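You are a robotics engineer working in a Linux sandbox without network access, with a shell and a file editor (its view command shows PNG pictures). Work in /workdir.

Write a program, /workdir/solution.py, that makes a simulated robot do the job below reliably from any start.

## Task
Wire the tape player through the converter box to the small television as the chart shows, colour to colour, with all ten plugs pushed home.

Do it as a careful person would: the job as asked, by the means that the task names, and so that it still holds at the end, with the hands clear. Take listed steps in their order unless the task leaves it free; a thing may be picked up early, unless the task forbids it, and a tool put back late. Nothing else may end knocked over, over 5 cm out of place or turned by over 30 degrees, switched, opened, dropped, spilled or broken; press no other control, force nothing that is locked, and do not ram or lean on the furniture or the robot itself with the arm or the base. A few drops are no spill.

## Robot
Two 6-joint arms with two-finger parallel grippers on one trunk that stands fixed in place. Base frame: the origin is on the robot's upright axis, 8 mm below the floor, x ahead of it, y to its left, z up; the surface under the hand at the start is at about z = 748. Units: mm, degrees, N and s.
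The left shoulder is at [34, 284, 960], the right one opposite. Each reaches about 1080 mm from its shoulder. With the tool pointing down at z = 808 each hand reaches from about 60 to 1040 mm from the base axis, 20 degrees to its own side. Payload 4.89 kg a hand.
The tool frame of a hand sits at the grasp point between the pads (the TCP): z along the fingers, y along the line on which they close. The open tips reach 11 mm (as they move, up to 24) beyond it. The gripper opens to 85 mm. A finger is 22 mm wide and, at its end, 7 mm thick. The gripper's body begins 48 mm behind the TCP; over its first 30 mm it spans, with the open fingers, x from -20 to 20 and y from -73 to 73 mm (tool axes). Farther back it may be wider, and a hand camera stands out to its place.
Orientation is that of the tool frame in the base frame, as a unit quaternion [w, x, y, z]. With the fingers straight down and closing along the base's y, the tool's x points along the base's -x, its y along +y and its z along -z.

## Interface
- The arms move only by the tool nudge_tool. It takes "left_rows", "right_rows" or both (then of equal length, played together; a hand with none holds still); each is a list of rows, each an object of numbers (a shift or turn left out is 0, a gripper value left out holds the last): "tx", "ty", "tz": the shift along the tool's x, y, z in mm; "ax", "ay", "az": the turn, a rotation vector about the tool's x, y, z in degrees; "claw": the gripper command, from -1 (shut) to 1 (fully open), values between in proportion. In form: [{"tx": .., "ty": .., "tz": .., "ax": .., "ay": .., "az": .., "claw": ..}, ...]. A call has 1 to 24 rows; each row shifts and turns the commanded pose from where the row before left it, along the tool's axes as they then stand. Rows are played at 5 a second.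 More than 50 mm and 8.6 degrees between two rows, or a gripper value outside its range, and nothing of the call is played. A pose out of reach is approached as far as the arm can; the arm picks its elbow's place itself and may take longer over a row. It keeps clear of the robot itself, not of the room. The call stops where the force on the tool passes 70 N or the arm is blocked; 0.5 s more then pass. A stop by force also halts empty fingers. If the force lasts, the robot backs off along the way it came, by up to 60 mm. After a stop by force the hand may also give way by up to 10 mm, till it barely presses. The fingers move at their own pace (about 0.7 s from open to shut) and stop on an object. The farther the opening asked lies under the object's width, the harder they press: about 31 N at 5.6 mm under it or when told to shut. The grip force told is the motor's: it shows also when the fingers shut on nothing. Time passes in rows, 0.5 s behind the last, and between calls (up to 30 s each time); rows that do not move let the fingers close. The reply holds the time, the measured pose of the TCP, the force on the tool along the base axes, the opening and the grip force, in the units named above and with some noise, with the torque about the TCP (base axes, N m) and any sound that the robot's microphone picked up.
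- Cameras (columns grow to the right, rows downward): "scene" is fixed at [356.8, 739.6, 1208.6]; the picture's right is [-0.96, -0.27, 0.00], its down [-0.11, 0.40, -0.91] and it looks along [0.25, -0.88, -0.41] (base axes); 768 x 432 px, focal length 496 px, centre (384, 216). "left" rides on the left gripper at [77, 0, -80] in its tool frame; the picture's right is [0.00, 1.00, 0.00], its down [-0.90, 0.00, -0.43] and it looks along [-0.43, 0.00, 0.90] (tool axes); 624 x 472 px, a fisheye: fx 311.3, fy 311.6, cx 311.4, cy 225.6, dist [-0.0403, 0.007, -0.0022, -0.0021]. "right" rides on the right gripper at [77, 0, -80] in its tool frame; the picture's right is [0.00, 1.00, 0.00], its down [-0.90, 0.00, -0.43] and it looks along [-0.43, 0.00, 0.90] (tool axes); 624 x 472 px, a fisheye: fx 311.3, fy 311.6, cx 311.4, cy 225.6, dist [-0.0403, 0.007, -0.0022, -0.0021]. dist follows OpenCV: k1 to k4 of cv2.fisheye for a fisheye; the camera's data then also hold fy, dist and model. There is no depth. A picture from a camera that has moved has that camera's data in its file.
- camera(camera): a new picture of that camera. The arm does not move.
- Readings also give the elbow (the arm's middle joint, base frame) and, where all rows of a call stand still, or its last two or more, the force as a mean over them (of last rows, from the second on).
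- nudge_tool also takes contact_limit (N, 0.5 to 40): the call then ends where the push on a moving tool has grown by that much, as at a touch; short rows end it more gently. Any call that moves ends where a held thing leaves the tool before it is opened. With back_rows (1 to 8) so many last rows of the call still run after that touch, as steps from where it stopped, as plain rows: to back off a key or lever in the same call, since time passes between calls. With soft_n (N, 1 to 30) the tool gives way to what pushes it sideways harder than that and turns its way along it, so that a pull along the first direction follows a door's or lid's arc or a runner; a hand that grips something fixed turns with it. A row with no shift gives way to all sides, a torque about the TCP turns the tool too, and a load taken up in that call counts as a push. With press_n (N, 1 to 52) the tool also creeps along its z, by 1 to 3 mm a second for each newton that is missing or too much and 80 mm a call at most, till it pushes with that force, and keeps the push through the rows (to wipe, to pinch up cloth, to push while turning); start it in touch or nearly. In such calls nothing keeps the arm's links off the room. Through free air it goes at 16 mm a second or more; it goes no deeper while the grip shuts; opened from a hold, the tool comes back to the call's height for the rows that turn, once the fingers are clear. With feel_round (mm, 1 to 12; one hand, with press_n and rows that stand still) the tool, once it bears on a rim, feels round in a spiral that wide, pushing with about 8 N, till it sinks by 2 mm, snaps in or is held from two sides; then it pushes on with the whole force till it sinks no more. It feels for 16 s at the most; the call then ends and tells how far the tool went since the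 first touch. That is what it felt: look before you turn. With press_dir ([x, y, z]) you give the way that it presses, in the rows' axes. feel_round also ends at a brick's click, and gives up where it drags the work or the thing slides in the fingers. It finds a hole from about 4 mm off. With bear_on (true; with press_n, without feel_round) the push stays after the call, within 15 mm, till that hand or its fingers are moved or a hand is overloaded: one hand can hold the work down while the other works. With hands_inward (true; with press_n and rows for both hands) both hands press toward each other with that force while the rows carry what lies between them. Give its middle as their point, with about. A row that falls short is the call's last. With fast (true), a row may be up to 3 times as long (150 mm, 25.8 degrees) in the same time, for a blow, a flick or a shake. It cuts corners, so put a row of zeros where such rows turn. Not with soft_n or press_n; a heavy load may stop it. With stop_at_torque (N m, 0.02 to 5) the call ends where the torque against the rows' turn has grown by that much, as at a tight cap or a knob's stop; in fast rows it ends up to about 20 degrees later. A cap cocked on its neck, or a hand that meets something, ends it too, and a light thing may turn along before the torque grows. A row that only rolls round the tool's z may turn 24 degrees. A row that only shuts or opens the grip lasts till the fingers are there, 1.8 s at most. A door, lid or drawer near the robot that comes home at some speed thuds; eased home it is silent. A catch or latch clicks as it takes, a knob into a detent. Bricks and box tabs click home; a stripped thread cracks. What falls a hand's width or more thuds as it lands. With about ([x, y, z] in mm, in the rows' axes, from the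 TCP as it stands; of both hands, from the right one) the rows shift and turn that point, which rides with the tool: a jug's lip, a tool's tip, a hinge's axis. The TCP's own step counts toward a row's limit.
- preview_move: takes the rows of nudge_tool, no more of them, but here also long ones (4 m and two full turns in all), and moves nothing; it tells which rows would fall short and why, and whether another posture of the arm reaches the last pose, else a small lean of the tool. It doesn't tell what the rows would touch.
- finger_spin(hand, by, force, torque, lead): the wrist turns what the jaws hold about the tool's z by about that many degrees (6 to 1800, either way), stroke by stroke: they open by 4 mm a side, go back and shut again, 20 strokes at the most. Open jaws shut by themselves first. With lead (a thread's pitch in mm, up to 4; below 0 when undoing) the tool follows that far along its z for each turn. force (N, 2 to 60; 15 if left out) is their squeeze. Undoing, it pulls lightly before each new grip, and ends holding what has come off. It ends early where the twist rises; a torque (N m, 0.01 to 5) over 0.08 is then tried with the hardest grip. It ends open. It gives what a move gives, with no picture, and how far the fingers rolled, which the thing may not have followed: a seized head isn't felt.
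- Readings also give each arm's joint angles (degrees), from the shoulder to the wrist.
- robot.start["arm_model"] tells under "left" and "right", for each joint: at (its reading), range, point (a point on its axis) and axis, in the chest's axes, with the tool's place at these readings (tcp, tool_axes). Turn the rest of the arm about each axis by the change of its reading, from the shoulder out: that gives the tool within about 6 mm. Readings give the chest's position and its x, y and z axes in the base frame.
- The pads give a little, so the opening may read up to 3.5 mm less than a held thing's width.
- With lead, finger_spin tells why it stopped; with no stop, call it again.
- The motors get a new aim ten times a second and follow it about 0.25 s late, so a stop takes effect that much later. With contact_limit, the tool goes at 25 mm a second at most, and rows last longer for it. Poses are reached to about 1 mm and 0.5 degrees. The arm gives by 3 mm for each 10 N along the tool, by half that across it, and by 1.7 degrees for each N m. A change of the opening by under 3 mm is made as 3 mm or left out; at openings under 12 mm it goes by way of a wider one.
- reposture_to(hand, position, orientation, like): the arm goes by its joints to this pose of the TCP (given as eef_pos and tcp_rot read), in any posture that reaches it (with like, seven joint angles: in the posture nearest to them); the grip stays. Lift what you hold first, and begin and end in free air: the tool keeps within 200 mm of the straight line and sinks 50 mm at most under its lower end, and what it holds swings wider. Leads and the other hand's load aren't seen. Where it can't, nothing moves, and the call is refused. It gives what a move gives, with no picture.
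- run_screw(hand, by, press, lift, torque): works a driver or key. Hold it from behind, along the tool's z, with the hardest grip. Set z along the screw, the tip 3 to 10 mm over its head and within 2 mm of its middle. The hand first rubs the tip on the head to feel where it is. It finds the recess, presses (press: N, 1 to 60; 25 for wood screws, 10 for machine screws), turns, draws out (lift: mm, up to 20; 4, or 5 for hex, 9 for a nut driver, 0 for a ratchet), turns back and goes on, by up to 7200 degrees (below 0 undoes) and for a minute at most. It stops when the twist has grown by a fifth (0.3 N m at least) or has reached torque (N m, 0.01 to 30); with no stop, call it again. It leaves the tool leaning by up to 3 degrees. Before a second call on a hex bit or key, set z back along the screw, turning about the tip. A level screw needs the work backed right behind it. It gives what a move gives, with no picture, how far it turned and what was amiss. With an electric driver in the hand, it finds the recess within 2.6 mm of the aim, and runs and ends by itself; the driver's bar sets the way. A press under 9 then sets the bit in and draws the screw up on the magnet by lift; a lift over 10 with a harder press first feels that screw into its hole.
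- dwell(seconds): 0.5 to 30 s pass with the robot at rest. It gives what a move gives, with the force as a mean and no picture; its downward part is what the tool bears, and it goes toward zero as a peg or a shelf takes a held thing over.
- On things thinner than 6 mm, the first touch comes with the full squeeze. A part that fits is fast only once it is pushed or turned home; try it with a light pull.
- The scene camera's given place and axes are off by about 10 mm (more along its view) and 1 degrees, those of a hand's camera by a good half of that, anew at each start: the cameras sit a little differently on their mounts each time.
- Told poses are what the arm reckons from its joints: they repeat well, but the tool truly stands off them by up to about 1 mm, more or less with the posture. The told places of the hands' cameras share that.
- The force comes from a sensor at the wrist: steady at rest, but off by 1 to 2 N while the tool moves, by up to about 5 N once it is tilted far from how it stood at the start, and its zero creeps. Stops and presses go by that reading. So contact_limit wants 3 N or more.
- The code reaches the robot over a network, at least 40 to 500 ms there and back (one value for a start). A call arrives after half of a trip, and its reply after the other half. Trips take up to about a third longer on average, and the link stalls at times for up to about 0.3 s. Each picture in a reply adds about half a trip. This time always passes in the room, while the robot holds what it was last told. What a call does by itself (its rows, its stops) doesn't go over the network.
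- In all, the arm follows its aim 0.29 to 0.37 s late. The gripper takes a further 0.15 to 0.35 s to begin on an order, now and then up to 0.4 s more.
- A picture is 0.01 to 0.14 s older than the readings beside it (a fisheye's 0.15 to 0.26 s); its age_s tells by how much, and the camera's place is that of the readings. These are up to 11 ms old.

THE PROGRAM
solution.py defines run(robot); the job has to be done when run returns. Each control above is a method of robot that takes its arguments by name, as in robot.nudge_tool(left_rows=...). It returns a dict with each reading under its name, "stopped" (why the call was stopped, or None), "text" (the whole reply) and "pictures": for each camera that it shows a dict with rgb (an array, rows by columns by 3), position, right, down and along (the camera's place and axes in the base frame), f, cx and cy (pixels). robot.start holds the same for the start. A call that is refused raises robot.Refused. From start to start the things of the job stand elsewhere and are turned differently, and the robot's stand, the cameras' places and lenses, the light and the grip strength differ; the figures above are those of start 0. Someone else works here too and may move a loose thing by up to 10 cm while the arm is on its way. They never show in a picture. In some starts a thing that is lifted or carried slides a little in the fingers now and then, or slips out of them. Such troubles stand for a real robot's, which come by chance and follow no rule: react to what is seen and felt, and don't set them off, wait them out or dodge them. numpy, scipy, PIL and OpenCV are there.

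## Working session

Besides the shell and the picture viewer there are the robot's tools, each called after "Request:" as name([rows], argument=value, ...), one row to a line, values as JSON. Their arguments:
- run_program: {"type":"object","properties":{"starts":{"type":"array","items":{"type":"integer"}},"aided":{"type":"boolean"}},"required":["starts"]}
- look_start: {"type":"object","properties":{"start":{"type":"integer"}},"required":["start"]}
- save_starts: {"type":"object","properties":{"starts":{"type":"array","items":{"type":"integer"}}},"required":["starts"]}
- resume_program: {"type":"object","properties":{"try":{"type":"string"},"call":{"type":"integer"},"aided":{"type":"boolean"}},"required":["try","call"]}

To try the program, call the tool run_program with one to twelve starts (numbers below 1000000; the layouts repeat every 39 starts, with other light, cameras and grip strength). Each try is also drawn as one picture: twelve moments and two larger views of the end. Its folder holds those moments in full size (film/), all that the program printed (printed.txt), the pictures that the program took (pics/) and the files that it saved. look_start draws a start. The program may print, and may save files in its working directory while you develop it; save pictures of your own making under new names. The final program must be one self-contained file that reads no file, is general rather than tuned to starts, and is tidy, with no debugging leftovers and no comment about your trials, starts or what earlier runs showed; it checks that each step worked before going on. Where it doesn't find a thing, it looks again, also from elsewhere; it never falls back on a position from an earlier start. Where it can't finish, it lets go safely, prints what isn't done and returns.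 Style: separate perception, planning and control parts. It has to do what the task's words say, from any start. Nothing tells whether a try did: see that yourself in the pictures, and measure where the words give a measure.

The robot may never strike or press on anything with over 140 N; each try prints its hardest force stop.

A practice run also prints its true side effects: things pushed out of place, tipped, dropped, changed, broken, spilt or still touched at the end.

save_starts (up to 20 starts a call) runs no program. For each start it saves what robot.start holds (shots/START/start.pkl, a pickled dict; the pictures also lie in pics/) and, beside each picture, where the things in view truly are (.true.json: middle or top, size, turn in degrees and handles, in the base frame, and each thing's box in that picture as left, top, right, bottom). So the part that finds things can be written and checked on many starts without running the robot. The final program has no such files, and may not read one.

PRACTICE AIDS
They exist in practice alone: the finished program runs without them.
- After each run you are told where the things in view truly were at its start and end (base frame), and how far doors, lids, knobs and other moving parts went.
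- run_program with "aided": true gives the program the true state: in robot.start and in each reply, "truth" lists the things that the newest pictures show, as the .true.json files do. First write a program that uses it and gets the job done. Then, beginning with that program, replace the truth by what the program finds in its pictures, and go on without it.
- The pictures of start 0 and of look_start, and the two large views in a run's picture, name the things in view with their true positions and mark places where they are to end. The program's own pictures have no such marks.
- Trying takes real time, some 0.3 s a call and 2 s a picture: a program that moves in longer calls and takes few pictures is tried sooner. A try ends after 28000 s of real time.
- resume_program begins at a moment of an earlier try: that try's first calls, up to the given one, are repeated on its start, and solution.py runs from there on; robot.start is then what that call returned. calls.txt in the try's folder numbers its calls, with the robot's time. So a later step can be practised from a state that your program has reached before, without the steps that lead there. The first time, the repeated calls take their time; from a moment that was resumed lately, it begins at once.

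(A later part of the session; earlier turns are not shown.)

```bash
cd /workdir && cat src/g_control.py
```

```text
# ====================================================================== control


class Trouble(Exception):
    """A step didn't work."""


def rows_along(start, way, step, swing=8.0):
    rows = []
    for goal in way:
        spin = twist(start, goal)
        count = int(np.ceil(max(distance(start, goal) / step, np.linalg.norm(spin) / swing, 1e-6)))
        for i in range(count):
            shift = (goal.p - start.p) / count @ start.R @ turn(spin * i / count)
            rows.append(dict(zip(("tx", "ty", "tz", "ax", "ay", "az"), map(float, (*shift, *spin / count)))))
        start = goal
    return rows


class Arm:
    """One arm with its gripper and camera."""

    def __init__(self, robot, hand, desk):
        self.robot, self.hand, self.desk = robot, hand, desk
        self.reply = robot.start
        self.aim = self.tool        # the pose that the arm was last told to take
        self.mount = np.zeros(6)
        self.snaps = 0              # how many plugs have been heard going home

    @property
    def tool(self):
        w, x, y, z = self.reply[self.hand + "_tcp_rot"]
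        return Pose(np.array(self.reply[self.hand + "_eef_pos"], float), Rotation.from_quat([x, y, z, w]).as_matrix())

    @property
    def force(self):
        return np.array(self.reply.get(self.hand + "_mean force", self.reply[self.hand + "_wrist_force"]))

    @property
    def opening(self):
        return self.reply[self.hand + "_grip_width"]

    def holds(self, width):
        return abs(self.opening - width) < 2

    def reaches(self, *way):
        reply = self.robot.preview_move(**{self.hand + "_rows": rows_along(self.aim, way, 300, 45)})
        return not any("fall short" in name for name in reply)

    def attempt(self, *way, opening=None, step=40.0, rest=0, **options):
        """Moves through these poses, then stands for rest rows. Returns why it was stopped, if it was."""
        rows = rows_along(self.aim, way, step) + [{"tx": 0.0} for _ in range(rest)]
        if opening is not None:
            rows[0]["claw"] = 2 * opening / FULL_OPENING - 1
        for first in range(0, len(rows), 24):
            self.reply = self.robot.nudge_tool(**{self.hand + "_rows": rows[first:first + 24]}, **options)
            self.snaps += "snap" in str(self.reply.get("heard"))
            if self.reply["stopped"]:
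                break
        self.aim = (self.aim, *way)[-1]
        dev_moved(self)  #D
        astray = max(distance(self.aim, self.tool) / 3, np.linalg.norm(twist(self.aim, self.tool)) / 1.2)
        astray -= np.linalg.norm(self.force) / 6
        pressing = "press_n" in options
        stopped = self.reply["stopped"] or (astray > 10 and not pressing and f"the {self.hand} arm doesn't get there")
        if stopped or pressing or (rest and astray > 1):
            self.aim = self.tool
        return stopped

    def move(self, *way, **options):
        stopped = self.attempt(*way, **options)
        if stopped:
            raise Trouble(stopped)

    def travel(self, goal, **options):
        self.move(*route(self.desk, self.aim, goal, max(self.opening, options.get("opening", 0))), **options)

    def place(self, goal, **options):
        """Moves to goal and makes up for what the arm falls short by."""
        self.move(goal, rest=1, **options)
        for tolerance in (0.3, 0.4, 1.0):
            if distance(goal, self.tool) > tolerance:
                self.move(goal.shifted(self.aim.p - self.tool.p), rest=1, **options)
        if distance(goal, self.tool) > 3:
            raise Trouble(f"the {self.hand} arm doesn't get to its place")

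    def grip(self, opening):
        self.attempt(opening=opening, rest=2)

    def park(self):
        if np.linalg.norm(self.aim.p - PARKED[self.hand].p) > 20:
            self.travel(PARKED[self.hand])

    def look(self):
        picture = self.robot.camera(camera=self.hand)["pictures"][self.hand]
        axes = Rotation.from_matrix(np.transpose([picture["right"], picture["down"], picture["along"]]))
        told = Pose(np.array(picture["position"], float), axes.as_matrix())
        return View(np.ascontiguousarray(picture["rgb"]), told, told.moved(*self.mount), self.tool, self.opening,
                    np.array([picture["f"], picture["fy"]]), np.array([picture["cx"], picture["cy"]]),
                    np.array(picture["dist"]))

    def look_from(self, tool):
        self.travel(feasible(self.hand, self.desk, tool), opening=FULL_OPENING, rest=2)
        return self.look()

    def tints_from(self, tools):
        return [tints_of(self.look_from(tool), self.desk) for tool in tools]


def take(arm, grasp, width):
    """Comes down around a thing and grips it."""
    above = drawn_back(grasp.tool, 60)
    arm.travel(above, opening=grasp.opening if grasp.entry is None else 0, rest=2)
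    arm.look()  #D
    if grasp.entry is None:
        arm.place(drawn_back(grasp.tool, 20), step=15)
    else:
        over = drawn_back(grasp.tool, 16)
        arm.move(above.shifted(grasp.entry))
        arm.move(over.shifted(grasp.entry), over, contact_limit=8)
        arm.grip(grasp.opening)
    arm.attempt(grasp.tool.shifted(arm.aim.p - arm.tool.p), contact_limit=8)
    arm.grip(0)
    arm.look()  #D
    note('gripped', arm.opening, grasp.tool.local(arm.tool.p))  #D
    if not arm.holds(width):
        raise Trouble(f"the fingers shut to {arm.opening:.0f} mm instead of {width:.0f} mm")


def first_in_reach(arm, grasps):
    return next((g for g in grasps[:60:6] if arm.reaches(drawn_back(g.tool, 60), g.tool)), None)


def let_go(arm):
    """Opens the fingers a little and draws them up from between the leads."""
    if arm.opening < 30:
        arm.grip(min(arm.opening + 14, 33))
    if arm.tool.p[2] < arm.desk.table + 110:
        arm.attempt(drawn_back(arm.aim, arm.desk.table + 120 - arm.aim.p[2]), step=20)


def lead_gently(arm, *way):
    """Moves through these poses unless a lead in the fingers is held back. Returns whether it got there."""
    calm = arm.force
    for goal in way:
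        stops = 0
        while arm.attempt(goal, contact_limit=7, rest=2 * (goal is way[-1])):
            stops += 1
            if stops > 2 or np.linalg.norm(arm.force - calm) > 5:
                return False
    return True


def carry(arm, held, *way):
    if not lead_gently(arm, *way):
        raise Trouble("the lead is held back")
    if not arm.holds(held.kind.width):
        raise Trouble("the plug has slipped out of the fingers")


def push(arm, touch, inward, kind, from_behind=False):
    """Pushes a plug at its socket in small steps, and eases off again.

    A plug jams under a load from the side, so the tool gives way to such a load.
    touch is the tool's pose with the plug's tip at the socket's mouth. Returns how far beyond it the
    tool got, and "home", "firm" (it met the force limit), "rim" (it met something hard at once),
    "yielding" (the device or the grip gives way) or "missed" (it met nothing).
    """
    calm, snaps = arm.force, arm.snaps
    force, side, onset, outcome = 0.0, np.zeros(3), None, None
    if from_behind:
        arm.grip(0)
    for step in itertools.count():
        ahead = 0.3 if np.linalg.norm(side) > 3 else 2.5 if force < 8 else 1.4
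        aside = 0.25 * side * ramp(np.linalg.norm(side), 0.5, 1.5)
        arm.attempt(arm.aim.shifted(ahead * inward + aside))
        depth, force = (arm.tool.p - touch.p) @ inward, (calm - arm.force) @ inward
        side = arm.force - calm + force * inward
        note('   cmd', ahead, ((arm.tool.p - touch.p) @ heading(yaw_of(inward))).round(1), ((arm.force - calm) @ heading(yaw_of(inward))).round(1), arm.reply.get('heard', ''))  #D
        if arm.snaps > snaps:
            outcome = "home"
        elif not from_behind and onset is not None and force > 13 and depth < onset + 0.7:
            outcome = "rim"
        elif force > (50 if from_behind else 36) or step > 50:
            outcome = "firm"
        elif depth > kind.home + (3 if force > 5 else 9):
            outcome = "missed" if onset is None else "yielding"
        elif onset is None and force > 4:
            onset = depth
        if outcome:
            break
    if outcome == "home":
        arm.attempt(arm.aim.shifted(2.5 * inward))
        note('   end', (arm.tool.p - touch.p) @ inward, (calm - arm.force) @ inward)  #D
    arm.attempt(between(arm.aim, arm.tool, 0.8))
    note('   eased', ((arm.tool.p - touch.p) @ heading(yaw_of(inward))).round(1), ((arm.force - calm) @ heading(yaw_of(inward))).round(1))  #D
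    return depth, outcome


@contextmanager
def bearing_down(arm, tools):
    """Keeps a device in place with the first of these poses that the arm reaches, if there is one."""
    ways = ([tool.moved(z=-110).shifted(30 * UP), tool.shifted(15 * UP), tool.shifted(-16 * UP)] for tool in tools[:40])
    way = next((way for way in ways if arm.reaches(*way)), None)
    if way is None:
        note('no brace', len(tools))  #D
        yield
        return
    try:
        arm.move(*way[:2], opening=0, rest=1)
        if not arm.attempt(way[2], step=3, contact_limit=4):
            raise Trouble("the device isn't where it was seen")
        arm.attempt(rest=14, press_n=42, press_dir=list(-UP @ arm.aim.R), bear_on=True)
        note('braced', way[1].R[:, 2], arm.tool.p - way[1].p, arm.force)  #D
        yield
    finally:
        arm.attempt(arm.aim.shifted(50 * UP), step=10, rest=1)
        arm.attempt(way[0], PARKED[arm.hand], rest=1)
```

```bash
cd /workdir && cat src/f_planning.py
```

```text
# ====================================================================== planning

CAMERA = np.array([77.0, 0.0, -80.0])       # in the tool's frame
SHOULDER = {"left": np.array([60.0, 420.0, 960.0]), "right": np.array([60.0, -420.0, 960.0])}
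FULL_STRETCH = 806.0
PARKED = {"left": Pose(np.array([430.0, 500.0, 1060.0]), tool_axes(0, 0)),
          "right": Pose(np.array([430.0, -470.0, 1060.0]), tool_axes(0, 0))}
CARRY_HEIGHT = 72.0     # over the table: above the cords that leave the sockets


def arm_joints(hand, tool):
    """Where the elbow and the three joints of the wrist are with the tool here."""
    outer = tool.at([0, 0, -242]) - SHOULDER[hand]
    side = -134.0 if hand == "left" else 127.0
    bearing = yaw_of(outer) - np.degrees(np.arcsin(side / max(np.hypot(*outer[:2]), 150)))
    across = heading(bearing)[:, 1]
    middle = outer - 100 * unit(np.cross(tool.R[:, 2], across))
    inner = middle - side * across
    elbow = inner / 2 + np.sqrt(max(408 ** 2 - inner @ inner / 4, 0)) * unit(np.cross(inner, across))
    return SHOULDER[hand] + np.array([elbow, inner, middle, outer])


def spare_reach(hand, tool):
    """How much farther the arm could stretch with the tool here."""
    return FULL_STRETCH - np.linalg.norm(arm_joints(hand, tool)[1] - SHOULDER[hand])


def spare_turn(tool):
    """How much farther the wrist could turn a tool that points down."""
    return 130 - abs(yaw_of(-tool.R[:, 0]))


def arm_balls(hand, tool):
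    """Centres and radii of balls that enclose the forearm and the wrist."""
    elbow, inner, middle, _ = arm_joints(hand, tool)
    return np.c_[np.r_[np.linspace(elbow, inner, 8), [middle]], [45] * 7 + [62] * 2]


def hand_balls(tool, opening):
    """Centres and radii of balls that enclose the gripper, its camera and the wrist."""
    half = opening / 2
    balls = [(0, 0, -92, 45), (0, 0, -140, 45), (0, 0, -190, 48), (0, 0, -242, 65), (83, 0, -93, 27)]
    for side in (-1, 1):
        balls += [(0, side * (half + 2), 14, 12), (0, side * (half + 7), -8, 15),
                  (0, side * (half / 2 + 25), -35, 22), (0, side * 45, -62, 24)]
    balls = np.array(balls, float)
    return np.c_[tool.at(balls[:, :3]), balls[:, 3]]


def free_room(desk, balls):
    return np.min(desk.room(balls[:, :3]) - balls[:, 3])


def gap_between(balls, others):
    return np.min(np.linalg.norm(balls[:, None, :3] - others[:, :3], axis=-1) - balls[:, 3:] - others[:, 3])


def clearance(desk, tool, opening):
    """How far the hand stays from the devices, and its camera from the table."""
    return min(free_room(desk, hand_balls(tool, opening)), tool.at(CAMERA)[2] - desk.table - 25)


def route(desk, start, goal, opening):
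    """A way to goal that swings back toward the robot as far as the devices make it."""
    needed = min(clearance(desk, start, opening), clearance(desk, goal, opening), 12) - 1
    for back in range(0, 200, 25):
        way = [between(start, goal, share).shifted([-back, 0, 0]) for share in (0.2, 0.8) if back] + [goal]
        if all(clearance(desk, between(a, b, share), opening) >= needed
               for a, b in zip([start] + way, way) for share in np.linspace(0.1, 1, 10)):
            break
    return way


def feasible(hand, desk, tool):
    """A pose for looking near this one that the open hand can reach and that touches nothing."""
    for _ in range(60):
        if spare_reach(hand, tool) < 10:
            tool = tool.shifted(10 * unit((SHOULDER[hand] - tool.p) * (1, 1, 0)))
        elif clearance(desk, tool, FULL_OPENING) < 12:
            tool = tool.shifted([-6, 0, 2])
    return tool


def viewpoint(target, distance, yaw, tilt, roll=0.0):
    """The tool's pose from which the camera sees a target clear of the fingers."""
    axes = tool_axes(yaw, tilt, roll)
    return Pose(target - axes @ (CAMERA + distance * turn([0, -20, 0])[:, 2]), axes)


def calibration_poses(desk):
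    middle = desk.faces[CONVERTER].at([0, 85, 0])
    return [viewpoint(middle + (0, y, 0), *rest) for y, *rest in (
        (0, 230, 0, 10), (0, 230, 35, 25), (0, 210, 0, 40, 25), (-90, 170, 0, 40),
        (90, 170, 0, 40), (0, 210, 0, 40, -25), (0, 230, -35, 25))]


def socket_poses(mouth):
    return [viewpoint(mouth.p, 180, mouth.yaw, 38).moved(y=side) for side in (45, -45)]


def overview_poses(desk, lead, attempt):
    """Poses over the table, from the lead's own sockets outward. Later attempts look from other places."""
    face = desk.faces[CONVERTER]
    x, y = ((-135, 0), (-135, 0), (-100, 60), (-170, -60))[attempt % 4]
    y += np.mean([face.local(desk.mouth(socket).p)[1] for socket in lead])
    return [Pose(face.at([x, y + side, 200]), tool_axes(face.yaw, 0)) for side in (0, -170, 170, -340, 340)]


def plug_poses(plug):
    """Poses from which the camera looks down on a plug from all sides."""
    return [Pose(plug.pose.p + (x, y, 105), tool_axes(0, 0)) for x, y in ((60, 90), (90, 0), (60, -90), (-15, 0))]


def check_poses(mouth):
    """Poses from which the camera sees a plug in its socket against the table."""
    return [Pose(mouth.at([0, y, 130]), tool_axes(mouth.yaw, 0)) for y in (50, -50)]


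def usual_tilt(socket):
    """The hand leans back farther at the television, to leave room for the hand that steadies it."""
    return 30.0 if socket.device is TELEVISION else 14.0


def tool_at(mouth, held, depth):
    """The tool's pose that puts the tip of the held plug this deep into a socket."""
    return mouth.moved(x=depth - held.kind.nose) @ held.pose.inv()


def plan_pusher(hand, desk, socket, plug):
    """The tool's pose with the fingers' front corners against the back of the plug in a socket.

    At a loose device the hand leans out of the way of the hand that steadies it.
    """
    mouth = desk.mouth(socket).moved(ax=-20 * (socket.device is PLAYER))
    back = plug.pose.at([-plug.kind.rear, 0, -0.5])
    leans = [mouth.R @ tool_axes(0, tilt) for tilt in ((30, 36, 42) if socket.device.loose else (14, 20, 26))]
    return max((Pose(back - axes @ (-FINGER_WIDTH / 2, 0, FINGER_TIP), axes) for axes in leans),
               key=lambda tool: min(spare_reach(hand, tool), 30))


def fingers_at(place, tilt, lowest):
    """The tool's pose with the finger tips around a level place and their lowest corner at this height."""
    axes = tool_axes(place.yaw, tilt)
    tips = place.raised_to(lowest + FINGER_WIDTH / 2 * abs(np.sin(np.radians(tilt)))).p
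    return Pose(tips - FINGER_TIP * axes[:, 2], axes)


def as_held(plug, tool):
    """The plug in the tool's frame once the fingers have shut on it and lined it up."""
    pose = tool.inv() @ Pose(plug.pose.p, heading(plug.pose.yaw, plug.pose.pitch))
    return replace(plug, pose=Pose(pose.p * (1, 0, 1), pose.R))


@dataclass(frozen=True, eq=False)
class Grasp:
    tool: Pose
    opening: float
    snags: int                  # how much clutter the fingers would come down on or around
    cost: float
    entry: np.ndarray = None    # where beside the plug they come down, to sweep cords off it


def snags(points, tool, opening):
    """Which points the fingers meet or enclose as they come down along their length."""
    q = tool.local(points)
    return ((abs(q[:, 0]) < FINGER_WIDTH / 2 + 1.5) & (q[:, 2] < FINGER_TIP)
            & (abs(q[:, 1]) < opening / 2 + FINGER_THICKNESS + 0.5))


def drawn_back(tool, rise):
    """The tool drawn back along its fingers until it is this much higher."""
    return tool.moved(z=rise / tool.R[2, 2])


def sweep_entry(desk, raised, tool):
    """The offset at which shut fingers get past raised cords best, and what they meet there."""
    offsets = [length * heading(yaw)[:, 0] for length in (12, 20, 30, 40) for yaw in range(0, 360, 30)]
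    counts = [snags(raised, tool.shifted(offset), 8).sum() for offset in offsets]
    for i in np.argsort(counts, kind="stable"):
        if all(clearance(desk, drawn_back(tool, rise).shifted(offsets[i]), 0) > 0 for rise in (15, 35)):
            return offsets[i], counts[i]
    return None, len(raised)


def approaches(hand, desk, tool, width, clutter):
    """The ways in which the fingers can come down around a thing of this width."""
    room = min(clearance(desk, drawn_back(tool, rise), width + 8) for rise in (0, 20, 40))
    if min(room, spare_reach(hand, tool), spare_turn(tool)) < 0:
        return
    clutter = clutter[np.linalg.norm(tool.local(clutter)[:, :2], axis=1) < 60]
    high = clutter[:, 2] > tool.at([FINGER_WIDTH / 2, 0, FINGER_TIP])[2] + 13
    for slack, shift in ((16, 0), (10, 0), (6, 0), (10, 3), (10, -3)):
        opening, at = width + slack, tool.moved(y=shift)
        entry, met = None, snags(clutter[high], at, opening).sum()
        if met > 3:
            entry, met = sweep_entry(desk, clutter[high], at)
        met += snags(clutter[~high], at, opening).sum()
        yield Grasp(at, opening, met, met - slack / 3 + abs(shift) + 8 * (entry is not None), entry)


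def plan_grasp(hand, desk, plug, socket, clutter):
    """Grasps of a plug with which this hand can also push it into the socket, the best first."""
    options = []
    for extra, along, rise in itertools.product((0, -6, 6, -12, 12, 18), (-1, -5, 3), (1.0, 4.0)):
        tilt = np.clip(usual_tilt(socket) + plug.pose.pitch + extra, 0, 36)
        lowest = max(plug.pose.p[2] - PLUG_HEIGHT / 2 - 2, desk.table + rise)
        tool = fingers_at(plug.pose.levelled().moved(x=along), tilt, lowest)
        seated = tool_at(desk.mouth(socket), as_held(plug, tool), plug.kind.home)
        if spare_reach(hand, seated) < 6 or clearance(desk, seated, plug.kind.width) < -2:
            continue
        overlap = plug.pose.p[2] + 4.5 * plug.kind.flat - lowest
        bearing = overlap / np.tan(np.radians(max(tilt - plug.pose.pitch, 8)))
        cost = abs(extra) / 2 + abs(along + 1) + 3 * rise + 2 * max(14 - bearing, 0)
        options += [replace(g, cost=g.cost + cost) for g in approaches(hand, desk, tool, plug.kind.width, clutter)]
    return sorted(options, key=lambda grasp: grasp.cost)


def plan_cord_grasp(hand, desk, cord, clutter):
    """Grasps of a cord near its plug, the best first."""
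    options = []
    for i, flip, tilt in itertools.product(range(3, len(cord) - 2, 2), (0, 180), (3, 15, 27)):
        place = Pose(cord[i], heading(yaw_of(cord[i - 2] - cord[i + 2]) + flip))
        if abs(place.yaw) < 110:
            tool = fingers_at(place, tilt, max(place.p[2] - 8, desk.table))
            options += [replace(g, cost=g.cost + i + tilt / 4) for g in approaches(hand, desk, tool, CORD, clutter)]
    return sorted(options, key=lambda grasp: grasp.cost)


def plan_haul(hand, desk, plug, socket, tool, clutter):
    """Where a tool that holds the plug's cord should go for the plug to lie free and face its socket."""
    mouth = desk.mouth(socket)

    def cost(place):
        goal = place @ plug.pose.levelled().inv() @ tool
        crowd = np.all(abs(place.local(clutter)[:, :2]) < (30, 22), axis=1).sum()
        margins = (spare_reach(hand, goal) - 15, spare_turn(goal), clearance(desk, goal, CORD) - 15,
                   mouth.local(goal.p)[0] + 230, distance(place, plug.pose) - 35)
        detour = distance(place, plug.pose) + distance(place, mouth) + abs(wrap(place.yaw - mouth.yaw))
        return crowd / 4 - 10 * np.minimum(margins, 0).sum() + detour / 10

    places = [mouth.moved(x, y, az=yaw).raised_to(plug.pose.p[2])
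              for x, y, yaw in cloud([-100, -130, -160], np.arange(-200, 201, 20), [-60, -30, 0, 30, 60])]
    return min(places, key=cost) @ plug.pose.levelled().inv() @ tool


def choose_hand(desks, plug, socket):
    """The hand that best reaches both the plug and the socket; a loose device's own side comes first."""
    def merit(hand):
        grasps = plan_grasp(hand, desks[hand], plug, socket, np.zeros((0, 3)))
        at_plug = spare_reach(hand, fingers_at(plug.pose.levelled(), 10, desks[hand].table))
        if not grasps:
            return at_plug - 1000
        seated = tool_at(desks[hand].mouth(socket), as_held(plug, grasps[0].tool), 0)
        own_side = socket.device is (PLAYER if hand == "left" else TELEVISION)
        return min(at_plug, spare_reach(hand, seated)) + 500 * own_side

    return max(HANDS, key=merit)


def nearer_hand(desk, socket):
    if socket.device.loose:
        return "left" if socket.device is PLAYER else "right"
    return "left" if desk.mouth(socket).p[1] > 0 else "right"


def choose_end(desk, plugs, sockets):
    """Which plug of a lead goes into which socket next, or None if none of the plugs will do.

    The left plug takes the left socket, so that the cord doesn't cross itself. The end that
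    moves away from the other goes first, so that the cord doesn't come to lie on the other plug.
    """
    def likely(plug, socket):
        return plug.score - distance(plug.pose, desk.mouth(socket)) / 3000

    pairs = [(a, b) for a, b in itertools.permutations(plugs, 2)
             if [a.kind, b.kind] == [s.kind for s in sockets] and min(a.score, b.score) > 0.7
             and distance(a.pose, b.pose) < LEAD_LENGTH and (a.kind is not b.kind or a.pose.p[1] > b.pose.p[1])]
    if pairs:
        pair = max(pairs, key=lambda pair: sum(map(likely, pair, sockets)) - distance(*(p.pose for p in pair)) / 2000)
        end = max((0, 1), key=lambda i: (1 - 2 * i) * (desk.mouth(sockets[i]).p - pair[1 - i].pose.p)[1])
        return pair[end], sockets[end]
    singles = [(plug, socket) for plug in plugs for socket in sockets if plug.kind is socket.kind]
    return max(singles, key=lambda single: likely(*single), default=None)


def plan_brace(hand, desk, socket, other_tools):
    """Poses in which the shut fingers of this hand bear down on the socket's device, the best first."""
    device, face = socket.device, desk.faces[socket.device]
    others = np.vstack([np.r_[hand_balls(tool, 30), arm_balls(OTHER[hand], tool)] for tool in other_tools])
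    side = 1 if hand == "left" else -1
    options = []
    for x, y, tilt, swing, spin in cloud([18, 30, 60], np.linspace(device.low[1] + 14, device.high[1] - 14, 14),
                                         [25, 40, 52, 62, 70], [-35, -26, -18, -10, 0], [-175, -140, -100]):
        spot = face.at([x, y, device.high[2]])
        axes = tool_axes(yaw_of(spot - SHOULDER[hand]) + side * swing, tilt) @ turn([0, 0, side * spin])
        tool = Pose(spot + 9 * UP - FINGER_TIP * axes[:, 2], axes)
        spare = spare_reach(hand, tool)
        if spare < -10 or x > device.high[0] - 20:
            continue
        balls = np.r_[hand_balls(tool, 0), arm_balls(hand, tool)]
        gap = min(gap_between(balls, others), free_room(desk, balls[balls[:, 3] > 25]) + 5)
        if gap > 0:
            margins = min(gap, 50) + 2 * min(gap, 15) + 2 * min(spare, 20) + min(x, 30)
            options.append((abs(y - socket.y) + tilt / 3 - margins, tool))
    return [tool for _, tool in sorted(options, key=lambda option: option[0])]
```

```bash
cd /workdir && cat src/a_geometry.py src/b_things.py src/c_view.py && cat dev/harness.py && cat dev/lg
```

```text
"""Wires the tape player through the converter box to the television.

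Parts: geometry, the things of the job, perception, planning, control, and the job itself.
Lengths are in mm, angles in degrees, forces in N.
"""
import itertools
from contextlib import contextmanager, nullcontext
from dataclasses import dataclass, field, replace
from functools import cached_property, lru_cache

import cv2
import numpy as np
from scipy.optimize import least_squares, minimize
from scipy.spatial.transform import Rotation

# ====================================================================== geometry

HANDS = ("left", "right")
OTHER = {"left": "right", "right": "left"}
UP = np.array([0.0, 0.0, 1.0])


def unit(v):
    return v / np.linalg.norm(v, axis=-1, keepdims=True)


def ramp(value, zero, one):
    return np.clip((value - zero) / (one - zero), 0, 1)


def grid(*axes):
    return np.stack(np.meshgrid(*axes, indexing="ij"), -1).astype(float)


def cloud(*axes):
    return grid(*axes).reshape(-1, len(axes))


def turn(vector):
    """Rotation matrix of a rotation vector."""
    return Rotation.from_rotvec(vector, degrees=True).as_matrix()


def rotvec(matrix):
    return Rotation.from_matrix(matrix).as_rotvec(degrees=True)


def heading(yaw, pitch=0.0, roll=0.0):
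    """Axes whose x points along yaw, is raised by pitch, and is rolled about itself."""
    return Rotation.from_euler("ZYX", [yaw, -pitch, roll], degrees=True).as_matrix()


def yaw_of(v):
    return float(np.degrees(np.arctan2(v[1], v[0])))


def wrap(angle):
    return (angle + 180.0) % 360.0 - 180.0


def tool_axes(yaw, tilt, roll=0.0):
    """Fingers down and leaning forward by tilt along yaw, with the camera behind them."""
    return heading(yaw, 0.0, roll) @ heading(0.0, tilt) @ np.diag([-1.0, 1.0, -1.0])


@dataclass(frozen=True, eq=False)
class Pose:
    p: np.ndarray
    R: np.ndarray

    def __matmul__(self, other):
        return Pose(self.at(other.p), self.R @ other.R)

    def inv(self):
        return Pose(-self.p @ self.R, self.R.T)

    def at(self, local):
        return np.asarray(local, float) @ self.R.T + self.p

    def local(self, points):
        return (np.asarray(points, float) - self.p) @ self.R

    def shifted(self, by):
        """Moved along the base's axes."""
        return Pose(self.p + by, self.R)

    def moved(self, x=0.0, y=0.0, z=0.0, ax=0.0, ay=0.0, az=0.0):
        """Moved along, and turned about, its own axes."""
        return self @ Pose(np.array([x, y, z], float), turn([ax, ay, az]))

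    def raised_to(self, z):
        return self.shifted(UP * (z - self.p[2]))

    def levelled(self):
        return Pose(self.p, heading(self.yaw))

    @property
    def yaw(self):
        return yaw_of(self.R[:, 0])

    @property
    def pitch(self):
        return float(np.degrees(np.arcsin(self.R[2, 0])))


def distance(a, b):
    return np.linalg.norm(a.p - b.p)


def twist(a, b):
    """The rotation vector that turns pose a into pose b, in a's axes."""
    return rotvec(a.R.T @ b.R)


def between(a, b, share):
    return Pose(a.p + share * (b.p - a.p), a.R @ turn(share * twist(a, b)))


def lookup(image, pixels):
    """The image's values at any array of pixel positions; zero outside it."""
    flat = np.asarray(pixels, np.float32).reshape(-1, 2)
    rows = np.pad(flat, ((0, 256 - len(flat) % 256), (0, 0))).reshape(-1, 256, 2)
    values = cv2.remap(image, rows, None, cv2.INTER_LINEAR).reshape(-1, *image.shape[2:])
    return values[:len(flat)].reshape(np.shape(pixels)[:-1] + image.shape[2:])


def blur(image, sigma):
    return cv2.GaussianBlur(image.astype(np.float32), (0, 0), sigma)


# ====================================================================== the things of the job

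SOCKET_HEIGHT = 42.0    # over the table
PLUG_HEIGHT = 12.0
CORD = 4.0              # thickness
LEAD_LENGTH = 480.0     # from plug to plug
BOOT = 10.0             # length of the sleeve between a plug's body and its cord
FINGER_TIP = 24.0       # how far nearly shut fingers reach beyond the TCP
FINGER_WIDTH = 22.0
FINGER_THICKNESS = 7.0
FULL_OPENING = 85.0


def cone(x0, x1, d0, d1=None):
    angle = np.radians(np.arange(0, 360, 30))
    return np.concatenate([np.c_[np.full(12, x), d / 2 * np.cos(angle), d / 2 * np.sin(angle)]
                           for x, d in ((x0, d0), (x1, d1 or d0))])


def brick(x0, x1, width, height, bevel=0.0):
    corners = cloud([x0, x1], [-width / 2, width / 2], [-height / 2, height / 2])
    inward = bevel * np.sign(corners.mean(0) - corners)
    return np.unique(np.concatenate([corners + inward * across for across in 1 - np.eye(3)]), axis=0)


@dataclass(frozen=True, eq=False)
class Kind:
    """A kind of plug. Its frame sits in the middle of its body, with x toward its nose."""
    name: str
    width: float
    rear: float     # from the middle to the body's rear end
    nose: float     # from the middle to the tip
    home: float     # how deep the tip is in the socket when the plug is home
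    body: np.ndarray
    metal: tuple

    @property
    def flat(self):
        return self.width > PLUG_HEIGHT

    @property
    def tail(self):
        return self.rear + BOOT

    @cached_property
    def parts(self):
        """Corners of its convex parts, with a stub of cord."""
        return (self.body, *self.metal, cone(-self.tail, -self.rear, 6.0, 8.5),
                cone(-self.tail - 8, -self.tail, CORD))


PHONO = Kind("phono", 12, 12, 30, 13.5, cone(-12, 12, 12.3), (cone(12, 17, 8), cone(17, 29, 3.2)))
BARREL = Kind("barrel", 12, 12, 26, 9.3, cone(-12, 12, 12.3), (cone(12, 17, 8), cone(17, 25.5, 4.8)))
HDMI = Kind("hdmi", 21, 14, 23, 9.0, brick(-14, 14, 21, 12, 1.2), (brick(14, 23, 14, 4.5, 0.5),))
USB = Kind("usb", 17, 14, 23, 9.0, brick(-14, 14, 17, 12, 1.2), (brick(14, 23, 12, 4.5, 0.5),))


@dataclass(frozen=True, eq=False)
class Device:
    """Its frame sits on the face at the sockets' height, with x into the device and y to the left."""
    name: str
    low: tuple      # opposite corners of its case
    high: tuple
    marks: tuple    # lettering and labels on the face: y from, y to, z from, z to, brightness
    loose: bool


PLAYER = Device("player", (0, -80, -42), (240, 280, 48), (
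    (86, 154, -12, 28, 0.9), (25, 56, 13.5, 21, 0.6), (-13, 13, 13.5, 21, 0.6),
    (-55, -24, 13.5, 21, 0.6), (-26, 27, -28, -20, 0.45)), True)
CONVERTER = Device("converter", (0, -168, -42), (110, 62, 28), (), False)
TELEVISION = Device("television", (0, -143, -42), (56, 143, 156), (
    (-106, -25, 22.5, 73, 0.8), (83, 117.5, 14.5, 21, 0.6), (33, 67.5, 14.5, 21, 0.6),
    (33, 117.5, -28, -19.5, 0.45)), True)


@dataclass(frozen=True, eq=False)
class Socket:
    device: Device
    y: float
    colour: str     # of the lead that belongs in it
    kind: Kind

    def __str__(self):
        return f"{self.colour} plug in the {self.device.name}"


# The chart: each lead with its left and its right socket, in the order in which they are wired.
LEADS = (
    (Socket(PLAYER, -40, "red", PHONO), Socket(CONVERTER, 40, "red", PHONO)),
    (Socket(CONVERTER, -95, "black", HDMI), Socket(TELEVISION, 50, "black", HDMI)),
    (Socket(CONVERTER, -145, "grey", BARREL), Socket(TELEVISION, 100, "grey", USB)),
    (Socket(PLAYER, 40, "yellow", PHONO), Socket(CONVERTER, -40, "yellow", PHONO)),
    (Socket(PLAYER, 0, "white", PHONO), Socket(CONVERTER, 0, "white", PHONO)),
)
SOCKETS = tuple(itertools.chain(*LEADS))


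@dataclass(frozen=True, eq=False)
class Plug:
    colour: str
    kind: Kind
    pose: Pose
    score: float = 0.0

    @property
    def parts(self):
        return [self.pose.at(part) for part in self.kind.parts]

    def moved(self, *step, **named):
        return replace(self, pose=self.pose.moved(*step, **named))


@dataclass
class Desk:
    """The work place as one hand's camera has measured it."""
    faces: dict = field(default_factory=dict)
    white: np.ndarray = None                    # the colour that this camera gives to the white sockets
    filled: set = field(default_factory=set)    # the sockets that have a plug in them

    @property
    def table(self):
        return self.faces[CONVERTER].p[2] - SOCKET_HEIGHT

    def mouth(self, socket):
        return self.faces[socket.device].moved(y=socket.y)

    def plug_in(self, socket):
        """The socket's plug as it sits when it is home."""
        return Plug(socket.colour, socket.kind, self.mouth(socket).moved(x=socket.kind.home - socket.kind.nose))

    def room(self, points):
        """How far each point is from the nearest device or plug in a socket."""
        gaps = []
        for device, face in self.faces.items():
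            q = face.local(points)
            plugs = [((s.kind.home - s.kind.nose - s.kind.tail, s.y - s.kind.width / 2, -PLUG_HEIGHT / 2),
                      (0, s.y + s.kind.width / 2, PLUG_HEIGHT / 2)) for s in self.filled if s.device is device]
            gaps += [np.linalg.norm(q - np.clip(q, *box), axis=-1) for box in [(device.low, device.high), *plugs]]
        return np.min(gaps, axis=0)


# ====================================================================== perception: pictures


@dataclass(frozen=True, eq=False)
class View:
    """A picture of a hand's fisheye camera."""
    rgb: np.ndarray
    told: Pose      # the camera's pose as the robot reports it
    pose: Pose      # the same, corrected for the way it sits on its mount
    tool: Pose
    opening: float
    focal: np.ndarray
    centre: np.ndarray
    dist: np.ndarray

    def stretch(self, angle):
        a = angle * angle
        return 1 + a * (self.dist[0] + a * (self.dist[1] + a * (self.dist[2] + a * self.dist[3])))

    def project(self, points):
        q = self.pose.local(points)
        radius = np.hypot(q[..., 0], q[..., 1]) + 1e-9
        angle = np.minimum(np.arctan2(radius, q[..., 2]), 1.4)
        return q[..., :2] * (angle * self.stretch(angle) / radius)[..., None] * self.focal + self.centre

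    def rays(self, pixels):
        m = (np.asarray(pixels, float) - self.centre) / self.focal
        bent = np.linalg.norm(m, axis=-1, keepdims=True) + 1e-9
        angle = bent
        for _ in range(6):
            angle = np.minimum(bent / self.stretch(angle), 1.4)
        return np.concatenate([m * np.sin(angle) / bent, np.cos(angle)], -1) @ self.pose.R.T

    def on_level(self, pixels, z):
        rays = self.rays(pixels)
        return self.pose.p + rays * (z - self.pose.p[2]) / np.minimum(rays[..., 2:], -1e-3)

    def sample(self, image, points):
        return lookup(image, self.project(points))

    def covered(self, parts, margin=0):
        """Mask of the pixels that show these convex parts."""
        mask = np.zeros(self.rgb.shape[:2], np.uint8)
        for part in parts:
            cv2.fillConvexPoly(mask, cv2.convexHull(self.project(part).round().astype(np.int32)), 1)
        return cv2.dilate(mask, np.ones((2 * margin + 1,) * 2, np.uint8)) > 0

    @cached_property
    def pixels(self):
        return grid(*map(np.arange, self.rgb.shape[:2]))[..., ::-1]

    @cached_property
    def sight(self):
        return self.rays(self.pixels).astype(np.float32)

    def shows_box(self, frame, low, high):
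        """Mask of the pixels whose line of sight meets a box."""
        inverse = 1 / (self.sight @ frame.R.astype(np.float32) + np.float32(1e-9))
        a, b = ((corner - frame.local(self.pose.p)).astype(np.float32) * inverse for corner in (low, high))
        near, far = np.moveaxis(np.minimum(a, b), -1, 0), np.moveaxis(np.maximum(a, b), -1, 0)
        return np.maximum.reduce([*near]).clip(0) < np.minimum.reduce([*far])

    @cached_property
    def clear(self):
        """1 where the picture shows the room; 0 on the gripper and outside the lens's circle."""
        half = self.opening / 2
        tip = FINGER_TIP - 13 * (self.opening / FULL_OPENING) ** 2
        hidden = np.linalg.norm(self.pixels - self.centre, axis=-1) > 0.97 * self.focal[0]
        hidden |= self.shows_box(self.tool, (-22, -76, -150), (22, 76, -46))
        for side in (-1, 1):
            hidden |= self.shows_box(self.tool, (-12, side * (half - 0.8), -50), (12, side * (half + 9), tip + 1))
            hidden |= self.shows_box(self.tool, (-10, side * half, -50), (10, side * (half + 17), tip - 1))
            hidden |= self.shows_box(self.tool, (-21, side * half, -50), (21, side * 76, tip - 36))
        return (~hidden).astype(np.float32)

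    @cached_property
    def relief(self):
        """Brightness in red, in which every socket and mark stands out from its case."""
        return np.log(self.rgb[..., 0].astype(np.float32) + 20)




import builtins, pickle, time, sys as _sys
np.set_printoptions(precision=2,suppress=True,linewidth=250,legacy='1.25')
DEV=dict(n=0,truth=[],t=0,t0=time.time(),calls=0)
def note(*a):
    with open('log.txt','a') as f: builtins.print(f"[{DEV['t']:.0f}s v{DEV['n']}]",*a,file=f)
def print(*a):
    note('PRINT',*a); builtins.print(*[str(x)[:90] for x in a])
def _pk(x):
    if isinstance(x,Pose): return ('Pose',x.p,x.R)
    if isinstance(x,Plug): return ('Plug',x.colour,x.kind.name,x.pose.p,x.pose.R,x.score)
    if isinstance(x,Grasp): return ('Grasp',{k:_pk(v) for k,v in x.__dict__.items()})
    return x
def dev_save(tag,**k):
    with open('data.pkl','ab') as f: pickle.dump(dict(tag=tag,n=DEV['n'],**{a:_pk(b) for a,b in k.items()}),f)
def dev_moved(arm):
    DEV['t']=arm.reply['time_s']
    if arm.reply['stopped']: note('  STOP',arm.reply['stopped'][:130],arm.force)
    if arm.reply.get('heard'): note('  HEARD',arm.reply['heard'])
    e=np.linalg.norm(arm.aim.p-arm.tool.p)
    if e>14: note('  SHORT',arm.hand,arm.aim.p-arm.tool.p,[k for k in arm.reply if k not in arm.robot.start])
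def _true():
    out=[]
    for t in DEV['truth'] or []:
        if 'plug' in t['name'] and 'size' in t:
            k={(12,52):PHONO,(12,48):BARREL,(21,47):HDMI,(17,47):USB}[round(t['size'][0]),round(t['size'][2])]
            out.append(Plug(t['name'].split()[0],k,Pose(np.array(t['centre'],float),heading(t['yaw']+90,t['tilt']-90)).moved((k.tail-k.nose)/2)))
    return out
def dev_plug(p):
    s=f"{p.kind.name} {p.pose.p.round().astype(int)} y{p.pose.yaw:.0f} p{p.pose.pitch:.0f} s{p.score:.2f}"
    t=min(_true(),key=lambda t:np.linalg.norm(t.pose.p-p.pose.p),default=None)
    if t is None: return s
    if np.linalg.norm(t.pose.p-p.pose.p)>20: return s+' FALSE'
    return s+(f" WRONG {t.colour}{t.kind.name}" if (t.colour,t.kind)!=(p.colour,p.kind) else '')+f" err{t.pose.local(p.pose.p).round(1)} {wrap(p.pose.yaw-t.pose.yaw):.0f} {p.pose.pitch-t.pose.pitch:.0f}"
def dev_grasp(g):
    return g and f"open {g.opening} snags {g.snags} cost {g.cost:.0f} tilt {np.degrees(np.arccos(min(1,-g.tool.R[2,2]))):.0f} entry {g.entry}"
def dev_held(arm,held):
    P=arm.tool@held.pose
    t=min(_true(),key=lambda t:np.linalg.norm(t.pose.p-P.p),default=None)
    if t is None: return ''
    return f"TRUE {P.local(t.pose.p).round(1)} pitch {t.pose.pitch-P.pitch:.0f} nose {(P.local(t.pose.at([t.kind.nose,0,0]))-[t.kind.nose,0,0]).round(1)}"
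class _Spy:
    def __init__(s,r): s.r=r
    def __getattr__(s,k): return getattr(s.r,k)
    def camera(s,**k):
        rep=s.r.camera(**k); DEV['truth']=rep.get('truth'); return rep
_look=Arm.look
def _dev_look(arm):
    v=_look(arm); f=_sys._getframe(1)
    while f.f_code.co_name in('look_from','tints_from','<listcomp>'): f=f.f_back
    with open('views.pkl','ab') as o: pickle.dump(dict(tag=f.f_code.co_name,hand=arm.hand,png=cv2.imencode('.png',v.rgb)[1],told=(v.told.p,v.told.R),pose=(v.pose.p,v.pose.R),tool=(v.tool.p,v.tool.R),opening=v.opening,truth=DEV['truth'],t=DEV['t'],faces={k.name:(p.p,p.R) for k,p in arm.desk.faces.items()},white=arm.desk.white,filled=[SOCKETS.index(s) for s in arm.desk.filled]),o)
    DEV['n']+=1
    return v
Arm.look=_dev_look
def dev_start(w):
    for a in w.arms.values(): a.robot=_Spy(a.robot)
def dev_end(w):
    note('END real',round(time.time()-DEV['t0']))
#!/bin/bash
# lg RUN [pattern-to-keep]
grep -v "  cmd \|HEARD snap\|   end " /workdir/runs/$1/log.txt | grep -E "${2:-.}" | sed 's/  */ /g; s/\[ /[/g; s/ \]/]/g; s/the force on the tool changed by as much as was[^[]*/contact /' | cut -c1-${W:-200}
```

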